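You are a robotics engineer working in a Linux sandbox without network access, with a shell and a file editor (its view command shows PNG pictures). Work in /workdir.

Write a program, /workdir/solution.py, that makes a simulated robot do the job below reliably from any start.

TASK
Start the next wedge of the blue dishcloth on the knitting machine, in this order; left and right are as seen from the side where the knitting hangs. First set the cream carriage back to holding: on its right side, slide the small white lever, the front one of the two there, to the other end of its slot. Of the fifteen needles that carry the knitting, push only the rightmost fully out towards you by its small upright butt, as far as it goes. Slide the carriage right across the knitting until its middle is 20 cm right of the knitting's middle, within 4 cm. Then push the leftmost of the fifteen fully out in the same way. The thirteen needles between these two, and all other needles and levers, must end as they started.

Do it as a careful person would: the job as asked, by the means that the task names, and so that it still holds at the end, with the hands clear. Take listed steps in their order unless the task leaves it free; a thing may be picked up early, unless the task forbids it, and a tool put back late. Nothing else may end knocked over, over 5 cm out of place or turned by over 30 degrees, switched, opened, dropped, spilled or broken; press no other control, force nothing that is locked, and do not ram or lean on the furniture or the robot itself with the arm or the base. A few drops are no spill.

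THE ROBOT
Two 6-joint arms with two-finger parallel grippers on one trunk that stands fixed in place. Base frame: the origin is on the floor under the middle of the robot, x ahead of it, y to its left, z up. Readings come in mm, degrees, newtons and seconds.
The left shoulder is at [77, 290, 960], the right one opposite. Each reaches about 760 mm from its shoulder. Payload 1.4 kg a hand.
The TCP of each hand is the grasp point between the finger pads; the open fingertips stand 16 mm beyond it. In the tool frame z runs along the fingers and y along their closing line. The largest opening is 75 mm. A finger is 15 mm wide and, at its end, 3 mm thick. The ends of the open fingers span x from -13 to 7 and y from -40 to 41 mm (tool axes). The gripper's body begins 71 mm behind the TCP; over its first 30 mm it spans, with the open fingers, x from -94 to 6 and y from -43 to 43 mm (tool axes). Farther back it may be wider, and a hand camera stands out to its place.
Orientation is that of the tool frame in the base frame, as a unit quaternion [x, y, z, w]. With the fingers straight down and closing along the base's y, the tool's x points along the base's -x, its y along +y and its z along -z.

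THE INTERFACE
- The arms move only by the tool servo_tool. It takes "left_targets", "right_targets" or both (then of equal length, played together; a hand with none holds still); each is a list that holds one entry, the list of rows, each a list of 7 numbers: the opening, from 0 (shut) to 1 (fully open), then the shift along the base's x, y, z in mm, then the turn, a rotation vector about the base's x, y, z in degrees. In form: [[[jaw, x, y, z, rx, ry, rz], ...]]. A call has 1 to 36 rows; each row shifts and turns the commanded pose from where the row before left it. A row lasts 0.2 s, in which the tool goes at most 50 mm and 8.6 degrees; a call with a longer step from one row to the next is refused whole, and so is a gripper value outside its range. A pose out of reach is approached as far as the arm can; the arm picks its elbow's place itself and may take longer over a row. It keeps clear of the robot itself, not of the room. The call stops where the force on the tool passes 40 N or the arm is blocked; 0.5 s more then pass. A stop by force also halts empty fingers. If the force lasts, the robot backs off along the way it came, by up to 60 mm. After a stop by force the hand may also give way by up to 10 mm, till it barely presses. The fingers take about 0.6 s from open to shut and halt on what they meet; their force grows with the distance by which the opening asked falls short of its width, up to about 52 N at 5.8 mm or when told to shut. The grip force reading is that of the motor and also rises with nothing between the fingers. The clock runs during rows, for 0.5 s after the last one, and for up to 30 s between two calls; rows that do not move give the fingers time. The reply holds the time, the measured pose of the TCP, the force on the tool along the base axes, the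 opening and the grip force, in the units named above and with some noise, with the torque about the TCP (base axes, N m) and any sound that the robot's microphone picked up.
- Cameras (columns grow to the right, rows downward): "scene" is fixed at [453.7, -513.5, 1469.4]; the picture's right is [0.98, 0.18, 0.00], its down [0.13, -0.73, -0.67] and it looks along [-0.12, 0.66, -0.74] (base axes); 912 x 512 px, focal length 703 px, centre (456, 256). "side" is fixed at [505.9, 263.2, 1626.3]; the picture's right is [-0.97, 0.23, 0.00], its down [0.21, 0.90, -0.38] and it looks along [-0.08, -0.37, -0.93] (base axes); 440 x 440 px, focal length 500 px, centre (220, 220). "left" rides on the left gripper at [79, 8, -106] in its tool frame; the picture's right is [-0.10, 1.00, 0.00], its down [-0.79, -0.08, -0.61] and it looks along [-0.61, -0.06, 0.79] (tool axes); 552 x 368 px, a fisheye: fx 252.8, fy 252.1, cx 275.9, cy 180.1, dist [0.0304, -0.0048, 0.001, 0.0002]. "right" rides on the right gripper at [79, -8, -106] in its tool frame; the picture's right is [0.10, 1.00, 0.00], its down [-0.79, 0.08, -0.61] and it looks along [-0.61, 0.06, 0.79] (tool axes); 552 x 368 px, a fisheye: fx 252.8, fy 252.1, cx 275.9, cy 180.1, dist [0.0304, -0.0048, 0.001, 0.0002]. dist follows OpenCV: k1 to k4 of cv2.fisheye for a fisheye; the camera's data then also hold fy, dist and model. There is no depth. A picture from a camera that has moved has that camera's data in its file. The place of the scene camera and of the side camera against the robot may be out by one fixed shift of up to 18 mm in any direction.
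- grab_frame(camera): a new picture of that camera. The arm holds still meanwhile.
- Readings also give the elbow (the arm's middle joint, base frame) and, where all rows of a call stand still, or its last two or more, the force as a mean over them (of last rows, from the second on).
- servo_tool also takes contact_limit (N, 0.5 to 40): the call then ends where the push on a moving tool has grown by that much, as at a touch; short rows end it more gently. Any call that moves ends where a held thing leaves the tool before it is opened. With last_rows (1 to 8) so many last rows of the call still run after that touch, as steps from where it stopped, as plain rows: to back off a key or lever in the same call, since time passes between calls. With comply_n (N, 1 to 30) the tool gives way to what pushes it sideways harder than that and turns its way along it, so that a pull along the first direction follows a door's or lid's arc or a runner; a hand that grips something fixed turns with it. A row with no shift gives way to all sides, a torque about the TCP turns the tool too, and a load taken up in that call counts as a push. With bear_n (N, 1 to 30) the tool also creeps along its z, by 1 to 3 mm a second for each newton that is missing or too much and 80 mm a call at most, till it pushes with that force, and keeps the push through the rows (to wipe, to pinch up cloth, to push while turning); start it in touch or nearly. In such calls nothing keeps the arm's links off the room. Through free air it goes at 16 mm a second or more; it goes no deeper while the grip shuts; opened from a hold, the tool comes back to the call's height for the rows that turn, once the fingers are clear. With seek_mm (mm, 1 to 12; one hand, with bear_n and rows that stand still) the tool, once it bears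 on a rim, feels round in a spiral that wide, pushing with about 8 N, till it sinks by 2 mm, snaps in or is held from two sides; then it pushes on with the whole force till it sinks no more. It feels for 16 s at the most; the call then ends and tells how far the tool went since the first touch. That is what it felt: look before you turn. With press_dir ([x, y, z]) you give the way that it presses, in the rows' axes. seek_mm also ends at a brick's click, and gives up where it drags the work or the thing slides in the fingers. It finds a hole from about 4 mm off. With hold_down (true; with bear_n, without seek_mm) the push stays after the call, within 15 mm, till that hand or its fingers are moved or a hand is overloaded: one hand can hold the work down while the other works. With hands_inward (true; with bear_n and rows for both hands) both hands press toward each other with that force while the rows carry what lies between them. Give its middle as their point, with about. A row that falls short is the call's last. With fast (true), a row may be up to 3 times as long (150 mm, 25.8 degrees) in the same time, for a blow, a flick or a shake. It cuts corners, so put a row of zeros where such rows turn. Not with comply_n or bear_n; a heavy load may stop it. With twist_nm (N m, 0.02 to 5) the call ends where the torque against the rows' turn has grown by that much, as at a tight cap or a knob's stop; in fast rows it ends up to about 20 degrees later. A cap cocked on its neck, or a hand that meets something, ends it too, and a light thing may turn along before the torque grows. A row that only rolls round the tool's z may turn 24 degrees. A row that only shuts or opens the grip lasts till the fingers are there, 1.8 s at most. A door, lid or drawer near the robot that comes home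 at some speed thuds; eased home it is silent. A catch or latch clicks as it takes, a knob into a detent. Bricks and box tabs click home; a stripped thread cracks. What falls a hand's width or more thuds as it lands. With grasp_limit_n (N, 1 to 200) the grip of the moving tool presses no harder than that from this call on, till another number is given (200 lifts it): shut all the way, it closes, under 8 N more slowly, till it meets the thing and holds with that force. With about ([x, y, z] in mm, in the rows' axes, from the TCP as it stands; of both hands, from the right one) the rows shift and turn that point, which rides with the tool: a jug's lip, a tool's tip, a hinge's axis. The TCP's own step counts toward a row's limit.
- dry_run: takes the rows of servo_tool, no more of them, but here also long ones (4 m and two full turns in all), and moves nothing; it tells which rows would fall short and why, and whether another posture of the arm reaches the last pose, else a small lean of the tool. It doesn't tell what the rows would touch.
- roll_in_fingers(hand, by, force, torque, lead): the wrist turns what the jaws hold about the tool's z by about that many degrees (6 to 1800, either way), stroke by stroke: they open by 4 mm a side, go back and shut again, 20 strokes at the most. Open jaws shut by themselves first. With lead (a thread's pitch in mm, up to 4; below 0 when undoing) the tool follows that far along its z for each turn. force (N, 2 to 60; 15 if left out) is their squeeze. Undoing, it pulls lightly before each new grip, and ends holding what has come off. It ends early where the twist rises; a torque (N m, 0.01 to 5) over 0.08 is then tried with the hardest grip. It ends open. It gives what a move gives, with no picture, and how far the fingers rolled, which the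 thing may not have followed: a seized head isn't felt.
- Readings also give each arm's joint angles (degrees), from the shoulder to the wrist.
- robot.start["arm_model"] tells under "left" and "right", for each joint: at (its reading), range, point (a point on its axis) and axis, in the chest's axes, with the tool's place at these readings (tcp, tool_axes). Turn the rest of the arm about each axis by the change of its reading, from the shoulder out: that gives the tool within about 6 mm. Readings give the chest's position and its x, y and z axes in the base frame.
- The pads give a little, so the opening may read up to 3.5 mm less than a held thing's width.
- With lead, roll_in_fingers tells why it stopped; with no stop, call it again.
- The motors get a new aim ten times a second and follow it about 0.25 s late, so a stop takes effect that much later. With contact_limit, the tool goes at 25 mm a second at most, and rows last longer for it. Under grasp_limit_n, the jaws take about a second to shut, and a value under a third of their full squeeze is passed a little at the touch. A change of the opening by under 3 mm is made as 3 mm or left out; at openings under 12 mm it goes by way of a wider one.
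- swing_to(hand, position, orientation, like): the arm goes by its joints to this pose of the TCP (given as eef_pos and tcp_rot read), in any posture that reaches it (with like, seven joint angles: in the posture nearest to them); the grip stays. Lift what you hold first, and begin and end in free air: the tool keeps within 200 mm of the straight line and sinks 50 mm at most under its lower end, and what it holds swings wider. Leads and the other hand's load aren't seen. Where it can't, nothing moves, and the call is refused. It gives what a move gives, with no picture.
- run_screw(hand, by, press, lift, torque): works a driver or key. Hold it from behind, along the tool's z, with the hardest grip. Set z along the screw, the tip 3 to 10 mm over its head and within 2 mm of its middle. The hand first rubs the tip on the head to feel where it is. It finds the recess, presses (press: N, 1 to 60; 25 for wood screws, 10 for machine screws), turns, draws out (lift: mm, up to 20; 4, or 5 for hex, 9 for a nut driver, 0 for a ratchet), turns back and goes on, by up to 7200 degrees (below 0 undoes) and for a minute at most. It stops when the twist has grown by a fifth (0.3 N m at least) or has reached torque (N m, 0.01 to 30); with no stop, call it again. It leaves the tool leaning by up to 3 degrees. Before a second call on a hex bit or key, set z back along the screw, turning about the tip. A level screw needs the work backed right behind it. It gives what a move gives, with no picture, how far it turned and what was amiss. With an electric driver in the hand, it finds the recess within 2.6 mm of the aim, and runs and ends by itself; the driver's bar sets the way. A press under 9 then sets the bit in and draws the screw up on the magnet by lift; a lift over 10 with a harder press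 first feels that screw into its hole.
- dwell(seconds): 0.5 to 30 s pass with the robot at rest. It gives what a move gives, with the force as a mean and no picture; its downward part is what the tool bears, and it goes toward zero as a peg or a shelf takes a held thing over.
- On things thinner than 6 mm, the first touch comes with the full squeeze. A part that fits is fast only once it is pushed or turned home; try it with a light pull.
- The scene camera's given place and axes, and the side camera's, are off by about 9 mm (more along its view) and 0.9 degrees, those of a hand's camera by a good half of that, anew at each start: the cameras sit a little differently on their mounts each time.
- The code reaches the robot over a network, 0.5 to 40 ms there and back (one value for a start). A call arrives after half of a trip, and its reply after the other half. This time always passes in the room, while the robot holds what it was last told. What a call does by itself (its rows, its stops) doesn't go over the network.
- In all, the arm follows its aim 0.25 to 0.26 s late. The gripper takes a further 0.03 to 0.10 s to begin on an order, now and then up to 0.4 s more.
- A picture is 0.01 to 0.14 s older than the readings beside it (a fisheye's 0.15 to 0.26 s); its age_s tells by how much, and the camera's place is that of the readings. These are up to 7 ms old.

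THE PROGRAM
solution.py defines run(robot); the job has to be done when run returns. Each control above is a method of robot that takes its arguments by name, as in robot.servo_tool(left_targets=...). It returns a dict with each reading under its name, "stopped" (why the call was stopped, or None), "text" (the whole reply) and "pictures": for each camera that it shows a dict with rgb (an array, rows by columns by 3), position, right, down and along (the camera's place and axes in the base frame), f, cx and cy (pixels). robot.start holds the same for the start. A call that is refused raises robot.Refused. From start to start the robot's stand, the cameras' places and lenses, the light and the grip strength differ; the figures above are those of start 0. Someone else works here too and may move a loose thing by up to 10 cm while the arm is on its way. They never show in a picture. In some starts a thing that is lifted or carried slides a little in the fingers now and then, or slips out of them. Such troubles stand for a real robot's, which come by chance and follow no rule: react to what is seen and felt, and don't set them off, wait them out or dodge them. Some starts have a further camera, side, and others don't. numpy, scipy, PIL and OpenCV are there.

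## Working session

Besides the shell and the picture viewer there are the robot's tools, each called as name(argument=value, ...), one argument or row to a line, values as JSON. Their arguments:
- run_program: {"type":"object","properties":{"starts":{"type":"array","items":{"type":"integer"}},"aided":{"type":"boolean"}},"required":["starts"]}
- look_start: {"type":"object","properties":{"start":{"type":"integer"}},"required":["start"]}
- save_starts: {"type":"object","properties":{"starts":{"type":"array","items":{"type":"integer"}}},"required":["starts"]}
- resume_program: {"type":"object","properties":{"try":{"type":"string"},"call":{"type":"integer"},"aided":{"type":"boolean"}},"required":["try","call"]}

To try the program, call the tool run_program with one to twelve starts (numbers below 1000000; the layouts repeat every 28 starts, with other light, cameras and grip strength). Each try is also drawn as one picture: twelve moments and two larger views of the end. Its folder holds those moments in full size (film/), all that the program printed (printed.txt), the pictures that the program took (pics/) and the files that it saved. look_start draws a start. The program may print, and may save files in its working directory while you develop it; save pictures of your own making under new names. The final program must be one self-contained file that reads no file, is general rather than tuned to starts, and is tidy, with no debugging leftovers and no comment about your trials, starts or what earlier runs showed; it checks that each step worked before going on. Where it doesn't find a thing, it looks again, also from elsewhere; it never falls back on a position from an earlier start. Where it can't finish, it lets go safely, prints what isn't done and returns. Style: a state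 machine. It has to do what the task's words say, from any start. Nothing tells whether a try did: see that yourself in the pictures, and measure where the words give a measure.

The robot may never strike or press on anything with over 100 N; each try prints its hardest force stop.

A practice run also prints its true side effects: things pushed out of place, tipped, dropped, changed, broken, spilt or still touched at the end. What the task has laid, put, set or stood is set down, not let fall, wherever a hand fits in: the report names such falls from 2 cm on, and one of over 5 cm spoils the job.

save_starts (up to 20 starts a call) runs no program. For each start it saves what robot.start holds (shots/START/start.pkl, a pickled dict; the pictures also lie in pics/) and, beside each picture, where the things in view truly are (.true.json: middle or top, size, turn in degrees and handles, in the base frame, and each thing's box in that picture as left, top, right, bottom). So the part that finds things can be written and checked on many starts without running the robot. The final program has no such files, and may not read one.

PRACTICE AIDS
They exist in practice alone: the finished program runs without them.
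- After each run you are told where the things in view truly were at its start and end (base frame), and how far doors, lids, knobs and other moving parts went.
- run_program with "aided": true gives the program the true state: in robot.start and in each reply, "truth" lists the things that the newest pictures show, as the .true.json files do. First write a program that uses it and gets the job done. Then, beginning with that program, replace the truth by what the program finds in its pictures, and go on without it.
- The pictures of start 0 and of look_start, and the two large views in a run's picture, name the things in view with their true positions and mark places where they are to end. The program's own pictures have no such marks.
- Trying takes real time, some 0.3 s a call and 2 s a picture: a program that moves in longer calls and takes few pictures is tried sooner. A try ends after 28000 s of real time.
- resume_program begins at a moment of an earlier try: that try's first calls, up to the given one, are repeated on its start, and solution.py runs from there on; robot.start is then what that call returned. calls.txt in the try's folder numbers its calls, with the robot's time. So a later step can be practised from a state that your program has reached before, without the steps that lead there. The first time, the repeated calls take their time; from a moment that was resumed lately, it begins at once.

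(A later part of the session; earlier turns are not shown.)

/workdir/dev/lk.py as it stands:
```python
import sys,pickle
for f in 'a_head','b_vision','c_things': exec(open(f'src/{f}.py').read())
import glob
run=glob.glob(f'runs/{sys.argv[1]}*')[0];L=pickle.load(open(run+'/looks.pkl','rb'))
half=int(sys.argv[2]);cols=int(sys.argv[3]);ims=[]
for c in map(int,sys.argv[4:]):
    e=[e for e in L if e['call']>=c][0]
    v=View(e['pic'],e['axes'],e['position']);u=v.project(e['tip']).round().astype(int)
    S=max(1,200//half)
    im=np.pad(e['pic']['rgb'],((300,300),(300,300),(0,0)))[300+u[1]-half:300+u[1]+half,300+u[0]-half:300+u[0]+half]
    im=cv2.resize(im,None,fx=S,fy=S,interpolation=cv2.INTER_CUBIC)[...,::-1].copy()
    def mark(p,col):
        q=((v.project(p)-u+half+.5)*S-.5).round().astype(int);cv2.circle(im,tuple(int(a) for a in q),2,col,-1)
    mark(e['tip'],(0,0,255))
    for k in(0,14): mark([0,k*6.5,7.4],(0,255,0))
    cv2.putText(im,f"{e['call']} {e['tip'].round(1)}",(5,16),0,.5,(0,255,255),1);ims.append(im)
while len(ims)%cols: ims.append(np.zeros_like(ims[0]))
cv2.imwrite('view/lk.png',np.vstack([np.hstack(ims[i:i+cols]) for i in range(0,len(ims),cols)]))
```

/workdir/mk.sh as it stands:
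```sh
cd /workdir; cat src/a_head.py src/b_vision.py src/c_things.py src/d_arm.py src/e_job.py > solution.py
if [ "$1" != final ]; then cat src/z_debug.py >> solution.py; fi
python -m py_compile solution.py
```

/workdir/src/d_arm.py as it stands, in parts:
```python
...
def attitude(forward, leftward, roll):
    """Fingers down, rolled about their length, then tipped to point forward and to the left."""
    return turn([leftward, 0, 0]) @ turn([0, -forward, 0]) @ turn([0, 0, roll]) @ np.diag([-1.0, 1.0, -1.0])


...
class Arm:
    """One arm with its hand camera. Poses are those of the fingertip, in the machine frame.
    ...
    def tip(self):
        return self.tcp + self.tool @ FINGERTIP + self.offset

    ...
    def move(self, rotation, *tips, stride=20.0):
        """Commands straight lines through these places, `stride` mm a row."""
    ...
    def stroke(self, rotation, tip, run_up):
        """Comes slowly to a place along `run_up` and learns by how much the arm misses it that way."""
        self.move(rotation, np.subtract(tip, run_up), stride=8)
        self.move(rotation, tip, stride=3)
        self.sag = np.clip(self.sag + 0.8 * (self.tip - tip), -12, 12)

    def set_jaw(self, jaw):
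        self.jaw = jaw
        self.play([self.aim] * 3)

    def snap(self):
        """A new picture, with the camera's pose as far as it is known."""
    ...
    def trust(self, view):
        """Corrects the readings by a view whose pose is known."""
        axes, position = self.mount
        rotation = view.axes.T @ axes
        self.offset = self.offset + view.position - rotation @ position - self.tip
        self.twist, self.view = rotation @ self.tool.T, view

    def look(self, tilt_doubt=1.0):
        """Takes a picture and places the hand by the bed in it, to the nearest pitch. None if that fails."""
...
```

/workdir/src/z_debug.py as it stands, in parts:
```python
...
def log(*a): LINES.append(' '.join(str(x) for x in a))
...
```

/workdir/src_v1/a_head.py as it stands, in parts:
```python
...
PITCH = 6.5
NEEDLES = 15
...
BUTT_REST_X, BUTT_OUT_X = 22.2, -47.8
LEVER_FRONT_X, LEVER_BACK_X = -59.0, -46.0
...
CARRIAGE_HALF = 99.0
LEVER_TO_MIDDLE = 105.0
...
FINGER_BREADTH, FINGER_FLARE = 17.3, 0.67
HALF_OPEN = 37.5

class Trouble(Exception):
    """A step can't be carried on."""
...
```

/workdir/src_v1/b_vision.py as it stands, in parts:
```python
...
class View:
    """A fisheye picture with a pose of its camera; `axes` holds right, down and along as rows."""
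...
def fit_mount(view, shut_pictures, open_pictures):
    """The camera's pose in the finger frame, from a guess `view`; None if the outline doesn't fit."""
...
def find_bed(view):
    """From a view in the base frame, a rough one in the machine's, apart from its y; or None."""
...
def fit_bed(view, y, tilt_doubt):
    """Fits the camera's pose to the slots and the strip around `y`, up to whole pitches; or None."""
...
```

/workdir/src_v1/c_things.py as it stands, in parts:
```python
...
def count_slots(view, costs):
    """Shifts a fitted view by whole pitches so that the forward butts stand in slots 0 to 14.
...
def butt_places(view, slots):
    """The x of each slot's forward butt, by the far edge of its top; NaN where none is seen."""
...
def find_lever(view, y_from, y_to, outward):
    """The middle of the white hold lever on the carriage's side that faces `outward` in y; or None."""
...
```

View /workdir/view/a.png

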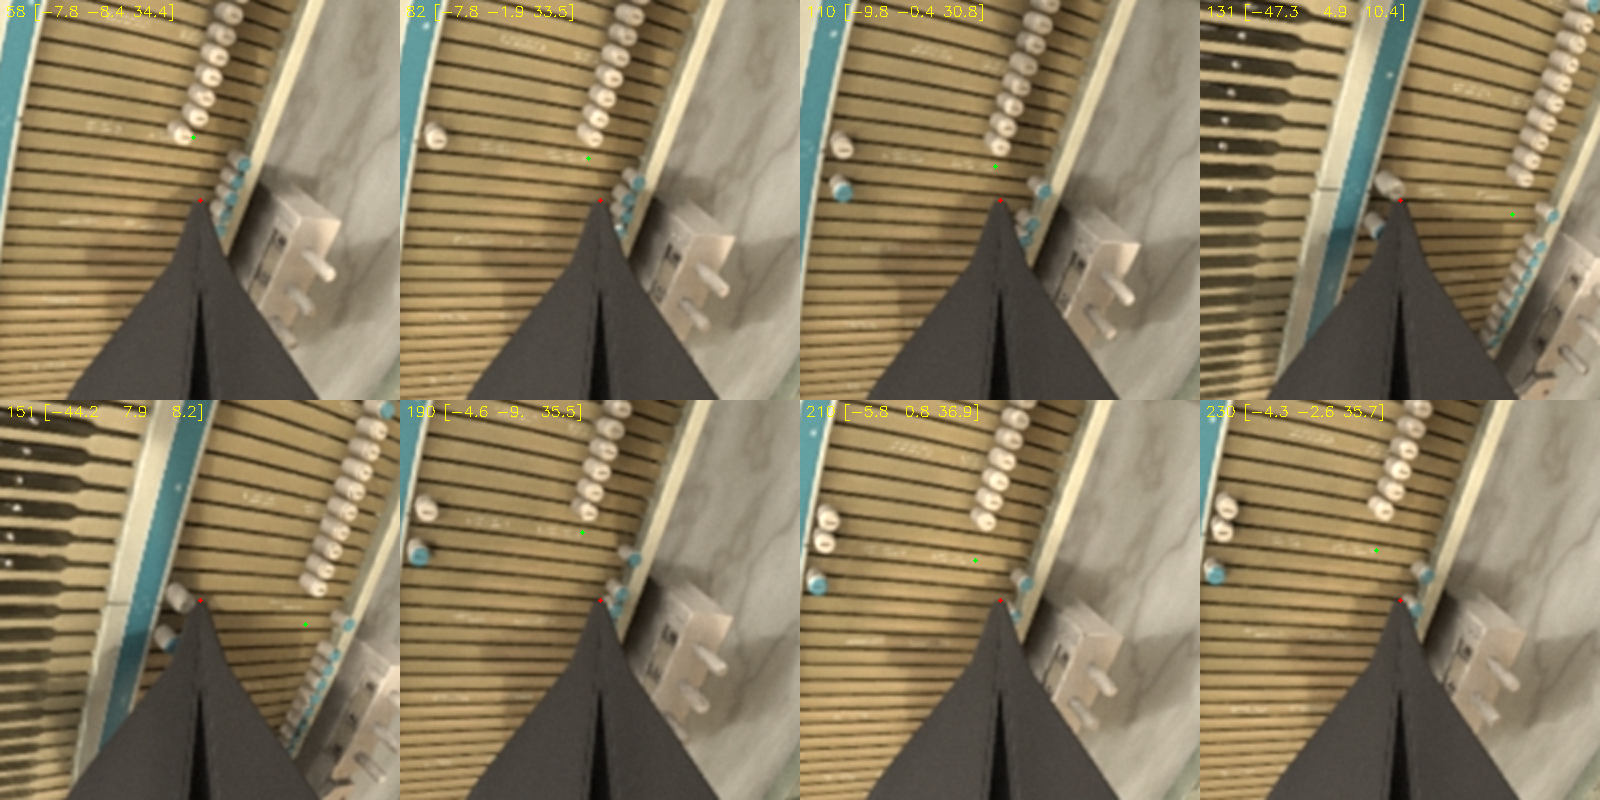

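View /workdir/view/lk.png

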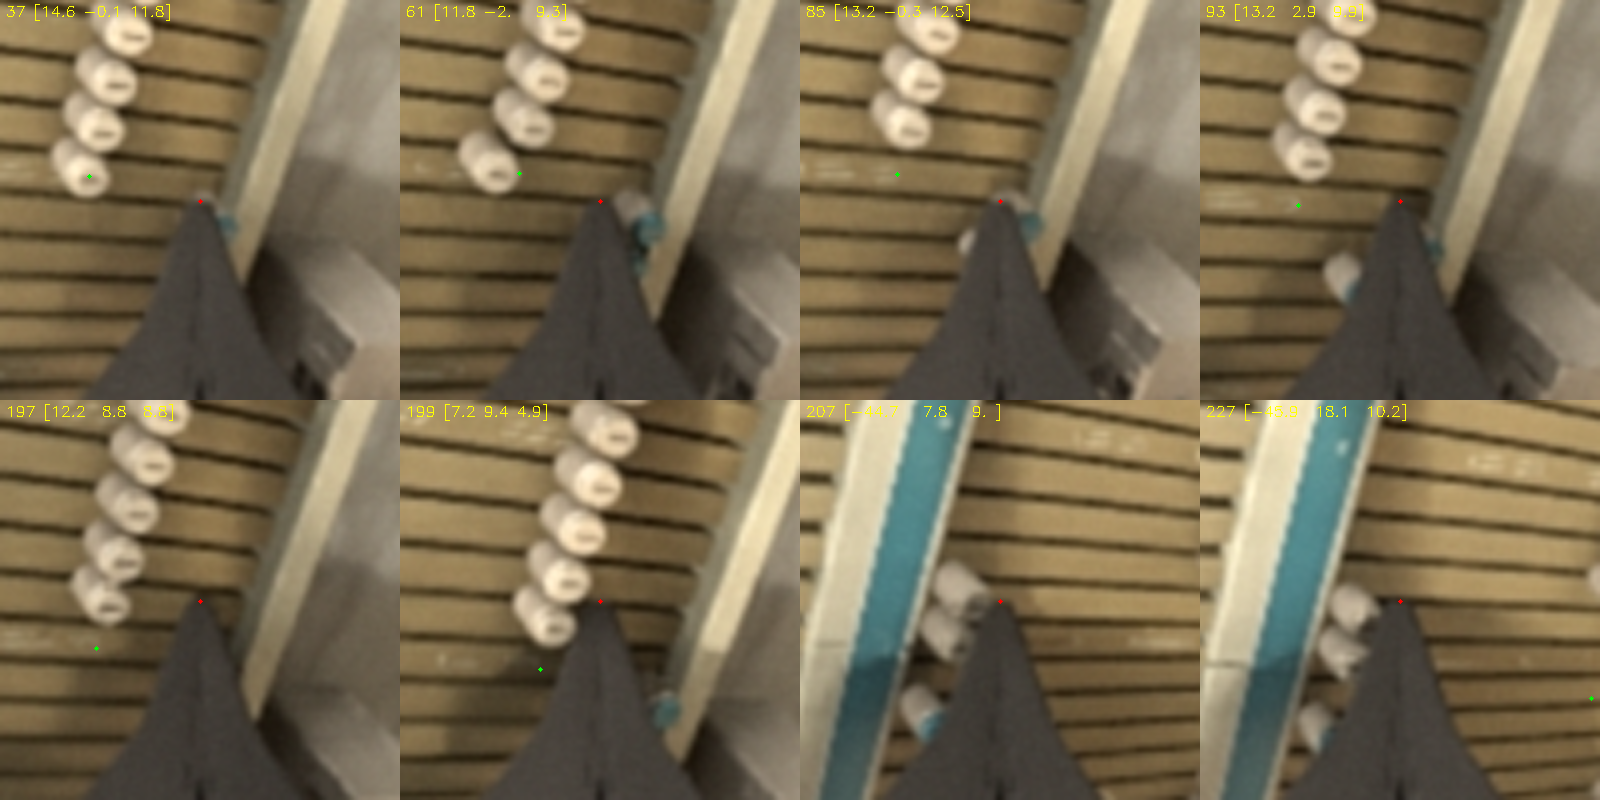

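```bash
cd /workdir; grep -A8 SETTLED runs/009_start0/log.txt | grep -E 'SETTLED|^#|look' | cut -c1-70 | paste - - - - - - | cut -c1-400 | sed 's/  */ /g; s/miss[^l]*l/ l/g' | head -12;  python dev/lk.py 009_start0 50 4 73 101 125 145 181 201 221 223
```

```text
SETTLED 5 [8.4 0.2 4.9]	#46 r to [ 4. -1. 2.]  lag [ 	 look [ 6.6 -0.3 4.9] jump [ 0.1 0. -0. ] twist [-1. 0.9 -0.	#48 r to [-3. -1. -1.]  lag [ 	 look [ 3.8 -0.9 4.9] jump [ 0.3 -0.1 -0.2] twist [-1. 0.8 -0.	#50 r to [-14. 0. -1.]  l
 look [-6.7 -2.4 4.8] jump [ 0.1 -0.2 0.3] twist [-1. 0.9 -0.	SETTLED 2 [ 9.3 -3.4 5.3]	#70 r to [4. 2.5 2. ]  lag 	 look [5.7 2. 5. ] jump [-0.3 0.1 0.2] twist [-1. 0.9 -0.6]	#72 r to [-3. 2.5 -1. ]  l	 look [2.6 1.7 5. ] jump [ 0.4 -0.4 -0. ] twist [-1. 0.8 -0.6]
#74 r to [-14. 3.5 -1. ]  look [-8.6 1.4 4.9] jump [ 0.1 0. -0.1] twist [-1.1 0.9 -0.	SETTLED 3 [ 9.3 -2.9 5.1]	#98 r to [4. 3.5 2. ]  lag [ 	 look [7.7 3.7 5. ] jump [-0. -0.4 0.1] twist [-1. 0.8 -0.7]	#100 r to [-3. 3.5 -1. ]  lag
 look [4.3 3.7 5. ] jump [ 0.2 -0.1 -0.1] twist [-1. 0.8 -0.8]	#102 r to [-14. 4.5 -1. ]  look [-7.6 4. 4.8] jump [0.1 0. 0.1] twist [-1.1 0.8 -0.8]	SETTLED 2 [ 8.6 -1.6 5.7]	#122 r to [4. 4.5 2. ]  lag	 look [7. 4.4 5. ] jump [0.2 0. 0.3] twist [-1. 0.9 -0.7]
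#124 r to [-3. 4.5 -1. ]  look [3. 4. 4.9] jump [ 0.2 -0.3 -0.2] twist [-1. 0.8 -0.7]	#126 r to [-14. 5.5 -1. ]  look [-5.4 5.5 4.8] jump [ 0. -0.2 0. ] twist [-1.1 0.9 -0.	SETTLED 1 [ 9. -0.5 5. ]	#142 r to [4. 6.5 2. ]  lag
 look [8.3 6. 4.9] jump [ 0. -0.2 -0.1] twist [-1. 0.8 -0.7]	#144 r to [-3. 6.5 -1. ]  look [5.2 6.3 4.9] jump [ 0.2 -0.2 0.3] twist [-1. 1. -0.8]	#146 r to [-14. 7.5 -1. ]  look [-4.7 7.8 4.9] jump [0.3 0. 0.2] twist [-1. 0.8 -0.8]	SETTLED 5 [8.3 0.4 6. ]
#178 r to [4. 7.5 2. ]  lag [ 	 look [6.7 7.7 4.9] jump [-0.1 0.1 0.4] twist [-1. 0.9 -0.7]	#180 r to [-3. 7.5 -1. ]  lag	 look [4.1 8.1 4.9] jump [ 0.3 -0.3 -0. ] twist [-1. 0.8 -0.7]	#182 r to [-14. 8.5 -1. ]  look [-9.2 9.6 4.8] jump [-0. 0.1 -0.
SETTLED 1 [12.2 2.3 8.8]	#198 r to [4. 8.5 2. ]  lag [ 	 look [7.2 9.4 4.9] jump [ 0.1 -0. -0.1] twist [-1. 0.8 -0.8]	#200 r to [-3. 8.5 -1. ]  lag	 look [1.9 9.1 4.8] jump [ 0.2 -0.2 -0.2] twist [-1.1 0.9 -0.8]	#202 r to [-14. 9.5 -1. ] miss [ 5.9 -0.5 5.2] sag [ 3. -0.2 -0.
 look [-7.9 8.9 4.7] jump [ 0.2 -0.1 0.5] twist [-1. 1. -0.	SETTLED 1 [8.9 2.3 5.9]	#218 r to [ 4. 16. 2.]  lag [ 	 look [ 7.1 16.6 4.9] jump [ 0.2 -0.2 0.2] twist [-1.1 0.7 -0.	#220 r to [-3. 16. -1.]  lag [ 	 look [ 3.5 16.3 4.9] jump [ 0. -0.1 0.2] twist [-1.1 0.8 -0.
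#222 r to [-14. 17. -1.]  lag	 look [-6.6 17.1 4.8] jump [ 0.2 -0.1 -0.1] twist [-1.1 0.8 -0.				
```

View /workdir/view/lk.png

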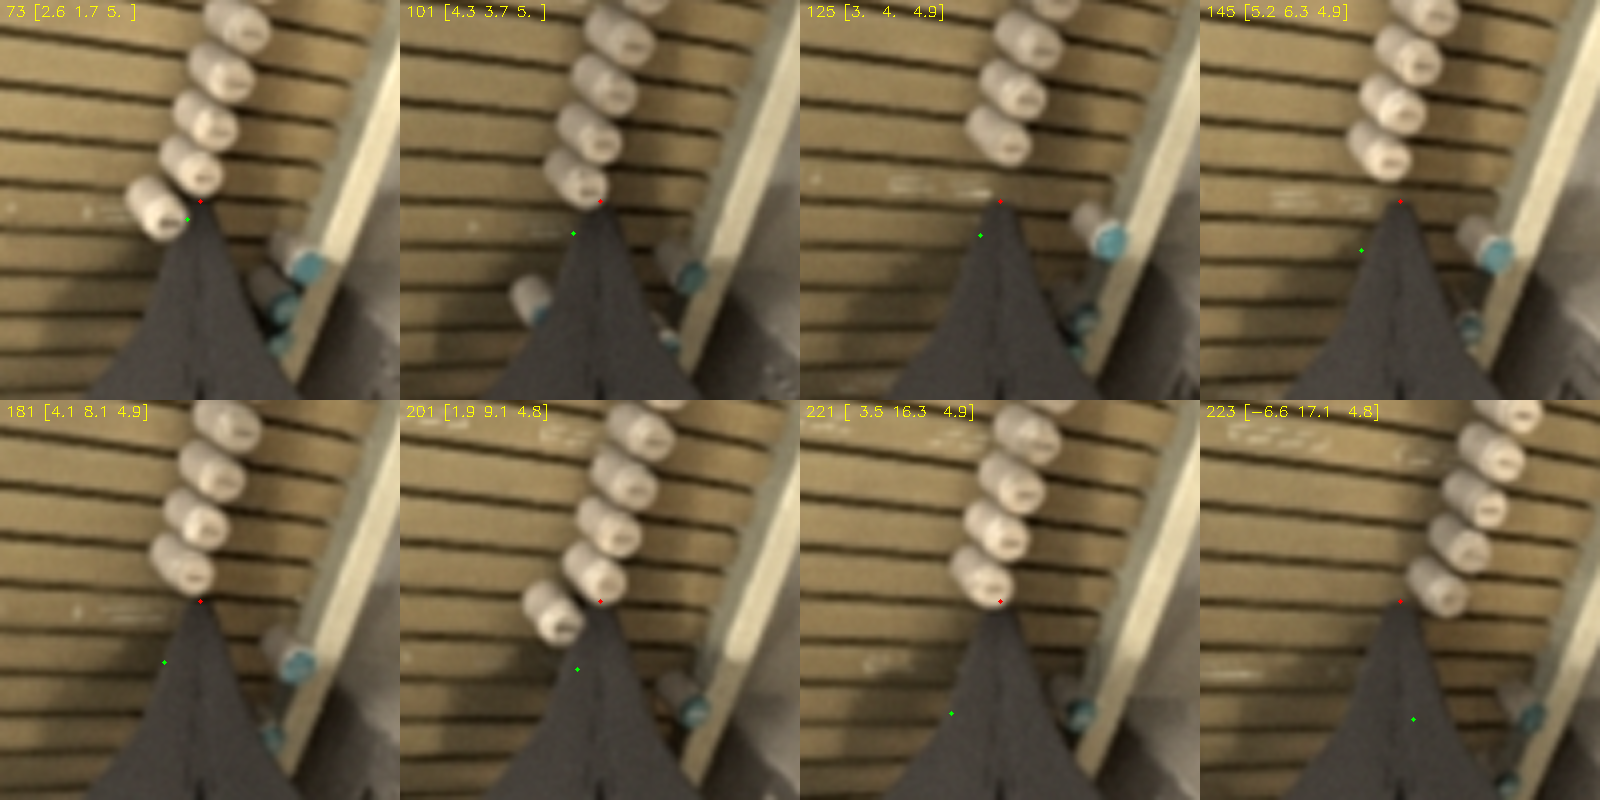

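```bash
cd /workdir; cat > src/e_job.py <<'E'
# ------------------------------------------------------------------------------------------ the job

UPRIGHT = attitude(10, 0, 0)
AT_NEEDLE = {"right": attitude(26, 9, -75), "left": attitude(26, -9, 75)}
AT_LEVER = attitude(35, 34, -48)
AT_CARRIAGE = attitude(28, -42, 30)
END_SLOT = {"right": 0, "left": NEEDLES - 1}
INWARD = {"right": 1, "left": -1}
CARRIAGE_GOAL = (NEEDLES - 1) * PITCH / 2 - 200
OVERLAP = 1.4


def by_end_butt(arm, x, inward, z):
    """A place by the butt at this hand's end of the row, `inward` mm towards the row's middle."""
    return np.array([x, END_SLOT[arm.side] * PITCH + INWARD[arm.side] * inward, z], float)


class Job:
    """The state machine: each state does and checks a step, and returns the next state."""

    def __init__(self, robot):
        self.left, self.right = Arm(robot, "left"), Arm(robot, "right")
        self.to_do = ["hold lever", "right needle", "carriage", "left needle"]
        self.carriage_y = None

    def sight(self, arm, doubt=4.0, tilt_doubt=1.0):
        """Places the hand by the bed and by the row of butts; y may have been `doubt` mm off."""
        if arm.look(tilt_doubt) is None:
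            return False
        reach = int(3 * doubt / PITCH) + 1
        costs = {shift: 0.25 * ((arm.drift + shift * PITCH) / doubt) ** 2 for shift in range(-reach, reach + 1)}
        view, lead = count_slots(arm.view, costs)
        arm.trust(view)
        return lead > 0.5

    def calibrate(self, arm, rotation, places):
        """Finds the fingertip in the hand's camera, from pictures against changing backgrounds."""
        pictures = {0.0: [], 1.0: []}
        for jaw in (1.0, 0.0, 1.0, 0.0):
            arm.set_jaw(jaw)
            for place in places:
                arm.move(rotation, place)
                arm.look(3.0)
                pictures[jaw].append(arm.view.picture)
            places = places[::-1]
            mount = None if jaw else fit_mount(View(arm.view.picture, *arm.mount), pictures[0.0], pictures[1.0])
            if mount is not None:
                arm.mount = mount
                arm.trust(arm.view)
                return
        raise Trouble(f"the {arm.side} camera doesn't make out its fingers")

    def see_butts(self, arm, slots):
        """The x of these slots' butts, from as many places as it takes."""
        places = np.full(len(slots), np.nan)
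        for vantage in ((-25, -10, 45), (-30, 25, 50), (-15, -20, 35), (-35, 50, 45), (-40, -5, 65)):
            arm.move(AT_NEEDLE[arm.side], by_end_butt(arm, *vantage))
            if self.sight(arm, 10.0, 3.0):
                places = np.where(np.isnan(places), butt_places(arm.view, slots), places)
                log('butts', places)
                if not np.isnan(places).any():
                    return places
        raise Trouble("the needles' butts were not all found")

    def see_lever(self, arm, rotation, outward, y, reach):
        """Looks for the hold lever that faces `outward`, within `reach` mm of `y`; or None."""
        for x, away, z in ((-75, 38, 52), (-70, 55, 58), (-85, 30, 60)):
            arm.move(rotation, [x, y + outward * away, z])
            if arm.look():
                lever = find_lever(arm.view, y - reach, y + reach, outward)
                log('lever', lever)
                if lever is not None:
                    return lever
        return None

    def survey(self):
        arm = self.right
        self.left.move(UPRIGHT, [260, 400, 1000])
        for place in ([400, -70, 930], [400, -170, 950], [360, 10, 980], [330, -70, 1000]):
            arm.move(AT_NEEDLE["right"], place)
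            rough = find_bed(arm.snap())
            view = rough and fit_bed(rough, rough.position[1] - 30, 5.0)
            if view:
                view, lead = count_slots(view, dict.fromkeys(range(-50, 51), 0.0))
                if lead > 0.5:
                    arm.trust(view)
                    self.calibrate(arm, AT_NEEDLE["right"], [[-38, -25, 62], [-28, -10, 52]])
                    self.see_butts(arm, [0])
                    return self.set_lever
        raise Trouble("the knitting machine was not found")

    def set_lever(self):
        arm = self.right
        arm.move(AT_NEEDLE["right"], [-60, 0, 75])
        for y in (100, 60, 140):
            arm.move(AT_LEVER, [-75, y, 72])
            arm.look()
            lever = find_lever(arm.view, y + 10, y + 150, -1)
            if lever is not None:
                break
        else:
            raise Trouble("the hold lever was not found")
        for _ in range(5):
            lever = self.see_lever(arm, AT_LEVER, -1, lever[1], 15)
            if lever is None:
                raise Trouble("the hold lever was lost from sight")
            y = lever[1]
            if lever[0] > LEVER_BACK_X - 4:
                arm.move(AT_LEVER, [-75, y - 80, 72])
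                self.carriage_y = y + LEVER_TO_MIDDLE
                self.to_do.remove("hold lever")
                return self.push_right_needle
            arm.move(AT_LEVER, [-84, y - 20, 30], stride=8)
            for aside in (-6, 1.5):
                arm.stroke(AT_LEVER, [-74, y + aside, 26], [8, 6, 0])
            arm.move(AT_LEVER, [-64, y + 1.5, 26], [-54, y + 2.5, 32], [-40, y + 3.5, 34], stride=3)
            arm.look()
            arm.move(AT_LEVER, arm.tip + [-4, -2, 0], arm.tip + [-12, -15, 8], stride=6)
        raise Trouble("the hold lever didn't go over")

    def land_behind_butt(self, arm, butt):
        """Sets the fingertip on the bed behind the end butt, clear of its neighbour. False if it won't."""
        rotation, run_up = AT_NEEDLE[arm.side], [0, 5 * INWARD[arm.side], -18]
        for height in (24, 17):
            arm.stroke(rotation, by_end_butt(arm, butt + 8, OVERLAP, height), run_up)
            self.sight(arm)
        spot = by_end_butt(arm, butt + 8, OVERLAP, TOUCH_HEIGHT - 1)
        for _ in range(6):
            arm.stroke(rotation, spot, run_up)
            if self.sight(arm) and np.all(abs(arm.tip - spot) < [2.8, 1.1, 3.5]):
                return True
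        return False

    def push_needle(self, arm):
        """Pushes the needle at this hand's end of the row out by its butt, till it is seen to be out."""
        rotation, slot = AT_NEEDLE[arm.side], END_SLOT[arm.side]
        for _ in range(5):
            butt, neighbour = self.see_butts(arm, [slot, slot + INWARD[arm.side]])
            if butt < BUTT_OUT_X + 2:
                return
            if self.land_behind_butt(arm, butt):
                log('LANDED', arm.side, arm.tip - by_end_butt(arm, 0, 0, 0))
                for p in [(butt, OVERLAP, 1), (min(butt, 0) - 12, OVERLAP + 0.5, 0), (min(butt, -20) - 2, OVERLAP + 3, 0), (BUTT_OUT_X - 12, OVERLAP + 3, 0)]:
                    arm.move(rotation, by_end_butt(arm, *p), stride=3)
                    arm.look()
            arm.move(rotation, arm.tip + [1, 0, 0], arm.tip + [1, 0, 25], stride=8)
        raise Trouble(f"the {arm.side} needle didn't come out")

    def push_right_needle(self):
        arm = self.right
        self.push_needle(arm)
        self.to_do.remove("right needle")
        arm.move(AT_NEEDLE["right"], [-40, -15, 70], [-200, -60, 130])
        arm.move(UPRIGHT, [-290, -230, 190])
        return self.slide_carriage

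    def slide_carriage(self):
        arm = self.left
        arm.offset = self.right.offset.copy()
        y = self.carriage_y + LEVER_TO_MIDDLE
        arm.move(AT_CARRIAGE, [-190, y + 75, 150])
        arm.move(AT_CARRIAGE, [-110, y + 65, 100])
        arm.look(5.0)
        self.calibrate(arm, AT_CARRIAGE, [[-100, y + 60, 80], [-85, y + 45, 62]])
        for _ in range(4):
            lever = self.see_lever(arm, AT_CARRIAGE, 1, y, 30)
            if lever is None:
                raise Trouble("the carriage's left side was not found")
            self.carriage_y = lever[1] - LEVER_TO_MIDDLE
            log('CARRIAGE', self.carriage_y)
            if abs(self.carriage_y - CARRIAGE_GOAL) < 15:
                arm.move(AT_CARRIAGE, [-70, lever[1] + 80, 70])
                self.to_do.remove("carriage")
                return self.push_left_needle
            face = self.carriage_y + CARRIAGE_HALF
            arm.move(AT_CARRIAGE, [-110, face + 25, 26])
            arm.move(AT_CARRIAGE, [-114, face + 5, 25], [-120, CARRIAGE_GOAL + CARRIAGE_HALF - 12, 27], stride=8)
            y = arm.tip[1]
            arm.move(AT_CARRIAGE, arm.tip + [0, 25, 5], stride=8)
            arm.move(AT_NEEDLE["left"], [-70, y + 110, 70])
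            self.see_butts(arm, [NEEDLES - 1])
            arm.move(AT_NEEDLE["left"], [-70, y + 110, 70])
        raise Trouble("the carriage didn't get to its place")

    def push_left_needle(self):
        arm = self.left
        self.push_needle(arm)
        self.to_do.remove("left needle")
        log('FINAL', self.see_butts(arm, range(NEEDLES)))
        arm.move(AT_NEEDLE["left"], [-50, 105, 70], [-220, 180, 130])
        return None


def run(robot):
    job = Job(robot)
    state = job.survey
    try:
        while state:
            state = state()
    except (Trouble, robot.Refused) as trouble:
        print("Not done:", job.to_do, trouble)


E
sed -i 's/^HALF_OPEN = 37.5/HALF_OPEN = 37.5\nTOUCH_HEIGHT = 4.8/' src/a_head.py; sh mk.sh
```

```text
(no output)
```

run_program(
  starts=[0,1,2],
)

```text
start 0: the program ran to its end; ended at 180 s after 120 calls; force stops 0; side effects: none; picture: runs/010_start0/film.png
truly, at the start (base frame, mm): right hold lever middle [574.0, 147.0, 805.0], slid to 13.0 (shut 0.0, open 13.0); first left needle middle [583.0, -47.0, 795.0], slid to 22.2 (shut 0.0, open 70.0); carriage middle [544.0, 226.0, 813.0], slid to -276.0 (shut -440.0, open 440.0); stitch dial middle [551.0, 226.0, 834.0], turned to 120.0 degrees (shut 0.0, open 240.0); knitting middle [507.0, -2.0, 756.0], its own corners [[499.0, 25.0, 718.0], [508.0, -53.0, 745.0], [508.0, -50.0, 781.0], [508.0, 46.0, 781.0]], 20% lying open; carriage handle middle [587.0, 226.0, 861.0], turned to 0.0 degrees (shut 0.0, open 80.0); cast-on comb middle [506.0, -30.0, 720.0], turned -90.0 degrees; fourth left needle middle [583.0, -27.0, 795.0], slid to 22.2 (shut 0.0, open 70.0); seventh left needle middle [583.0, -8.0, 795.0], slid to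 22.2 (shut 0.0, open 70.0); ninth right needle middle [606.0, -105.0, 795.0], slid to 0.0 (shut 0.0, open 70.0); eighth right needle middle [606.0, -99.0, 795.0], slid to 0.0 (shut 0.0, open 70.0); tenth right needle middle [606.0, -112.0, 795.0], slid to 0.0 (shut 0.0, open 70.0); seventh right needle middle [606.0, -92.0, 795.0], slid to 0.0 (shut 0.0, open 70.0); eleventh right needle middle [606.0, -118.0, 795.0], slid to 0.0 (shut 0.0, open 70.0); sixth right needle middle [606.0, -86.0, 795.0], slid to 0.0 (shut 0.0, open 70.0); twelfth right needle middle [606.0, -125.0, 795.0], slid to 0.0 (shut 0.0, open 70.0)
truly, at the end (base frame, mm): right hold lever middle [587.0, -267.0, 805.0], slid to 0.0 (shut 0.0, open 13.0); first left needle middle [536.0, -47.0, 795.0], slid to 69.5 (shut 0.0, open 70.0); carriage middle [544.0, -188.0, 813.0], slid to 138.2 (shut -440.0, open 440.0); fifteenth left needle middle [536.0, 44.0, 795.0], slid to 69.3 (shut 0.0, open 70.0); fifth left needle latch middle [518.0, -21.0, 790.0], turned to 16.4 degrees (shut 14.0, open 172.0); first left needle latch middle [480.0, -47.0, 790.0], turned to 169.6 degrees (shut 14.0, open 172.0); fourth left needle latch middle [518.0, -27.0, 790.0], turned to 16.4 degrees (shut 14.0, open 172.0); fourteenth left needle middle [583.0, 38.0, 795.0], slid to 22.2 (shut 0.0, open 70.0); knitting middle [507.0, -2.0, 756.0], its own corners [[499.0, 25.0, 718.0], [508.0, -53.0, 745.0], [508.0, -50.0, 781.0], [508.0, 46.0, 781.0]], 20% lying open; third left needle latch middle [518.0, -34.0, 790.0], turned to 16.9 degrees (shut 14.0, open 172.0); thirteenth left needle middle [583.0, 31.0, 795.0], slid to 22.1 (shut 0.0, open 70.0); twelfth left needle middle [583.0, 25.0, 795.0], slid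 to 22.2 (shut 0.0, open 70.0); second left needle latch middle [518.0, -40.0, 790.0], turned to 14.6 degrees (shut 14.0, open 172.0); eleventh left needle middle [583.0, 18.0, 795.0], slid to 22.2 (shut 0.0, open 70.0); tenth left needle middle [583.0, 12.0, 795.0], slid to 22.1 (shut 0.0, open 70.0); sixteenth left needle middle [606.0, 51.0, 795.0], slid to 0.0 (shut 0.0, open 70.0)
truly, parts that move: right hold lever slides from 0 (shut) to 13 (open) mm: 13 at the start, -0 to 13 on the way, 0 at the end; first left needle slides from 0 (shut) to 70 (open) mm: 22.2 at the start, 22.2 to 69.5 on the way, 69.5 at the end; carriage slides from -440 (shut) to 440 (open) mm: -276 at the start, -276.2 to 138.2 on the way, 138.2 at the end; stitch dial turns from 0 (shut) to 240 (open) degrees: 120 at the start, 120 to 120 on the way, 120 at the end; carriage handle turns from 0 (shut) to 80 (open) degrees: 0 at the start, 0 to 0 on the way, 0 at the end; fourth left needle slides from 0 (shut) to 70 (open) mm: 22.2 at the start, 22.2 to 22.2 on the way, 22.2 at the end; seventh left needle slides from 0 (shut) to 70 (open) mm: 22.2 at the start, 22.2 to 22.2 on the way, 22.2 at the end; ninth right needle slides from 0 (shut) to 70 (open) mm: 0 at the start, 0 to 0 on the way, 0 at the end

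start 1: the program ran to its end; ended at 183 s after 127 calls; force stops 0; side effects: none; picture: runs/010_start1/film.png
truly, at the start (base frame, mm): right hold lever middle [524.0, 197.0, 805.0], slid to 13.0 (shut 0.0, open 13.0); first left needle middle [533.0, 3.0, 795.0], slid to 22.2 (shut 0.0, open 70.0); carriage middle [494.0, 276.0, 813.0], slid to -276.0 (shut -440.0, open 440.0); fifteenth left needle middle [533.0, 94.0, 795.0], slid to 22.5 (shut 0.0, open 70.0); stitch dial middle [501.0, 276.0, 834.0], turned to 120.0 degrees (shut 0.0, open 240.0); carriage handle middle [537.0, 276.0, 861.0], turned to 0.0 degrees (shut 0.0, open 80.0); left hold lever middle [537.0, 354.0, 805.0], slid to 0.0 (shut 0.0, open 13.0); right slip lever middle [563.0, 177.0, 816.0], slid to 0.0 (shut 0.0, open 13.0); twenty-eighth left needle middle [556.0, 179.0, 795.0], slid to 0.0 (shut 0.0, open 70.0); twenty-seventh left needle middle [556.0, 172.0, 795.0], slid to 0.0 (shut 0.0, open 70.0); twenty-sixth left needle middle [556.0, 166.0, 795.0], slid to 0.0 (shut 0.0, open 70.0); twenty-fifth left needle middle [556.0, 159.0, 795.0], slid to 0.0 (shut 0.0, open 70.0); twenty-fourth left needle middle [556.0, 153.0, 795.0], slid to 0.0 (shut 0.0, open 70.0); twenty-third left needle middle [556.0, 146.0, 795.0], slid to 0.0 (shut 0.0, open 70.0); twenty-second left needle middle [556.0, 140.0, 795.0], slid to 0.0 (shut 0.0, open 70.0); twenty-first left needle middle [556.0, 133.0, 795.0], slid to 0.0 (shut 0.0, open 70.0)
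truly, at the end (base frame, mm): right hold lever middle [537.0, -217.0, 805.0], slid to 0.0 (shut 0.0, open 13.0); first left needle middle [486.0, 3.0, 795.0], slid to 69.5 (shut 0.0, open 70.0); carriage middle [494.0, -139.0, 813.0], slid to 138.8 (shut -440.0, open 440.0); fifteenth left needle middle [486.0, 94.0, 795.0], slid to 69.5 (shut 0.0, open 70.0); fourteenth left needle middle [533.0, 88.0, 795.0], slid to 22.2 (shut 0.0, open 70.0); thirteenth left needle middle [533.0, 81.0, 795.0], slid to 22.2 (shut 0.0, open 70.0); seventeenth left needle middle [556.0, 107.0, 795.0], slid to 0.0 (shut 0.0, open 70.0); sixteenth left needle middle [556.0, 101.0, 795.0], slid to 0.0 (shut 0.0, open 70.0); eighteenth left needle middle [556.0, 114.0, 795.0], slid to 0.0 (shut 0.0, open 70.0); nineteenth left needle middle [556.0, 120.0, 795.0], slid to 0.0 (shut 0.0, open 70.0); twelfth left needle middle [533.0, 75.0, 795.0], slid to 22.2 (shut 0.0, open 70.0); twentieth left needle middle [556.0, 127.0, 795.0], slid to 0.0 (shut 0.0, open 70.0); twenty-first left needle middle [556.0, 133.0, 795.0], slid to 0.0 (shut 0.0, open 70.0); eleventh left needle middle [533.0, 68.0, 795.0], slid to 22.1 (shut 0.0, open 70.0); twenty-second left needle middle [556.0, 140.0, 795.0], slid to 0.0 (shut 0.0, open 70.0); tenth left needle middle [533.0, 62.0, 795.0], slid to 22.1 (shut 0.0, open 70.0)
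truly, parts that move: right hold lever slides from 0 (shut) to 13 (open) mm: 13 at the start, -0 to 13 on the way, 0 at the end; first left needle slides from 0 (shut) to 70 (open) mm: 22.2 at the start, 22.2 to 69.5 on the way, 69.5 at the end; carriage slides from -440 (shut) to 440 (open) mm: -276 at the start, -276.2 to 138.8 on the way, 138.8 at the end; fifteenth left needle slides from 0 (shut) to 70 (open) mm: 22.5 at the start, 19.6 to 69.5 on the way, 69.5 at the end; stitch dial turns from 0 (shut) to 240 (open) degrees: 120 at the start, 120 to 120 on the way, 120 at the end; carriage handle turns from 0 (shut) to 80 (open) degrees: 0 at the start, 0 to 0 on the way, 0 at the end; left hold lever slides from 0 (shut) to 13 (open) mm: 0 at the start, 0 to 0 on the way, 0 at the end; right slip lever slides from 0 (shut) to 13 (open) mm: 0 at the start, 0 to 0 on the way, 0 at the end
Not done: [] the needles' butts were not all found

start 2: the program ran to its end; ended at 237 s after 170 calls; force stops 0; side effects: none; picture: runs/010_start2/film.png
truly, at the start (base frame, mm): right hold lever middle [524.0, 147.0, 805.0], slid to 13.0 (shut 0.0, open 13.0); first left needle middle [533.0, -47.0, 795.0], slid to 22.2 (shut 0.0, open 70.0); carriage middle [494.0, 226.0, 813.0], slid to -276.0 (shut -440.0, open 440.0); fifteenth left needle middle [533.0, 44.0, 795.0], slid to 22.5 (shut 0.0, open 70.0); stitch dial middle [501.0, 226.0, 834.0], turned to 120.0 degrees (shut 0.0, open 240.0); knitting middle [457.0, -2.0, 756.0], its own corners [[449.0, 25.0, 718.0], [458.0, -53.0, 745.0], [458.0, -50.0, 781.0], [458.0, 46.0, 781.0]], 20% lying open; second left needle middle [533.0, -40.0, 795.0], slid to 22.2 (shut 0.0, open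 70.0); third left needle middle [533.0, -34.0, 795.0], slid to 22.2 (shut 0.0, open 70.0); carriage handle middle [537.0, 226.0, 861.0], turned to 0.0 degrees (shut 0.0, open 80.0); fourth left needle middle [533.0, -27.0, 795.0], slid to 22.2 (shut 0.0, open 70.0); twelfth right needle middle [556.0, -125.0, 795.0], slid to 0.0 (shut 0.0, open 70.0); thirteenth right needle middle [556.0, -131.0, 795.0], slid to 0.0 (shut 0.0, open 70.0); eleventh right needle middle [556.0, -118.0, 795.0], slid to 0.0 (shut 0.0, open 70.0); fourteenth right needle middle [556.0, -138.0, 795.0], slid to 0.0 (shut 0.0, open 70.0); tenth right needle middle [556.0, -112.0, 795.0], slid to 0.0 (shut 0.0, open 70.0); fifteenth right needle middle [556.0, -144.0, 795.0], slid to 0.0 (shut 0.0, open 70.0)
truly, at the end (base frame, mm): first left needle middle [533.0, -47.0, 795.0], slid to 22.2 (shut 0.0, open 70.0); carriage middle [494.0, 226.0, 813.0], slid to -276.2 (shut -440.0, open 440.0); fifteenth left needle middle [533.0, 44.0, 795.0], slid to 22.5 (shut 0.0, open 70.0); fifth right needle middle [556.0, -79.0, 795.0], slid to 0.0 (shut 0.0, open 70.0); sixth right needle middle [556.0, -86.0, 795.0], slid to 0.0 (shut 0.0, open 70.0); fourth right needle middle [556.0, -73.0, 795.0], slid to -0.0 (shut 0.0, open 70.0); seventh right needle middle [556.0, -92.0, 795.0], slid to 0.0 (shut 0.0, open 70.0); third right needle middle [556.0, -66.0, 795.0], slid to 0.0 (shut 0.0, open 70.0); eighth right needle middle [556.0, -99.0, 795.0], slid to 0.0 (shut 0.0, open 70.0); second right needle middle [556.0, -60.0, 795.0], slid to 0.0 (shut 0.0, open 70.0); ninth right needle middle [556.0, -105.0, 795.0], slid to 0.0 (shut 0.0, open 70.0); first right needle middle [556.0, -53.0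, 795.0], slid to 0.0 (shut 0.0, open 70.0); hundreds knob middle [626.0, -80.0, 820.0], turned to 0.0 degrees (shut 0.0, open 360.0); tenth right needle middle [556.0, -112.0, 795.0], slid to 0.0 (shut 0.0, open 70.0); tens knob middle [626.0, -97.0, 820.0], turned to 72.0 degrees (shut 0.0, open 360.0); units knob middle [626.0, -113.0, 820.0], turned to 324.0 degrees (shut 0.0, open 360.0)
truly, parts that move: right hold lever slides from 0 (shut) to 13 (open) mm: 13 at the start, -0 to 13 on the way, -0 at the end; first left needle slides from 0 (shut) to 70 (open) mm: 22.2 at the start, 22.2 to 22.2 on the way, 22.2 at the end; carriage slides from -440 (shut) to 440 (open) mm: -276 at the start, -276.2 to -276 on the way, -276.2 at the end; fifteenth left needle slides from 0 (shut) to 70 (open) mm: 22.5 at the start, 22.5 to 22.5 on the way, 22.5 at the end; stitch dial turns from 0 (shut) to 240 (open) degrees: 120 at the start, 120 to 120 on the way, 120 at the end; second left needle slides from 0 (shut) to 70 (open) mm: 22.2 at the start, 22.2 to 22.2 on the way, 22.2 at the end; third left needle slides from 0 (shut) to 70 (open) mm: 22.2 at the start, 22.2 to 22.2 on the way, 22.2 at the end; carriage handle turns from 0 (shut) to 80 (open) degrees: 0 at the start, 0 to 0 on the way, 0 at the end
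Not done: ['right needle', 'carriage', 'left needle'] the right needle didn't come out
```

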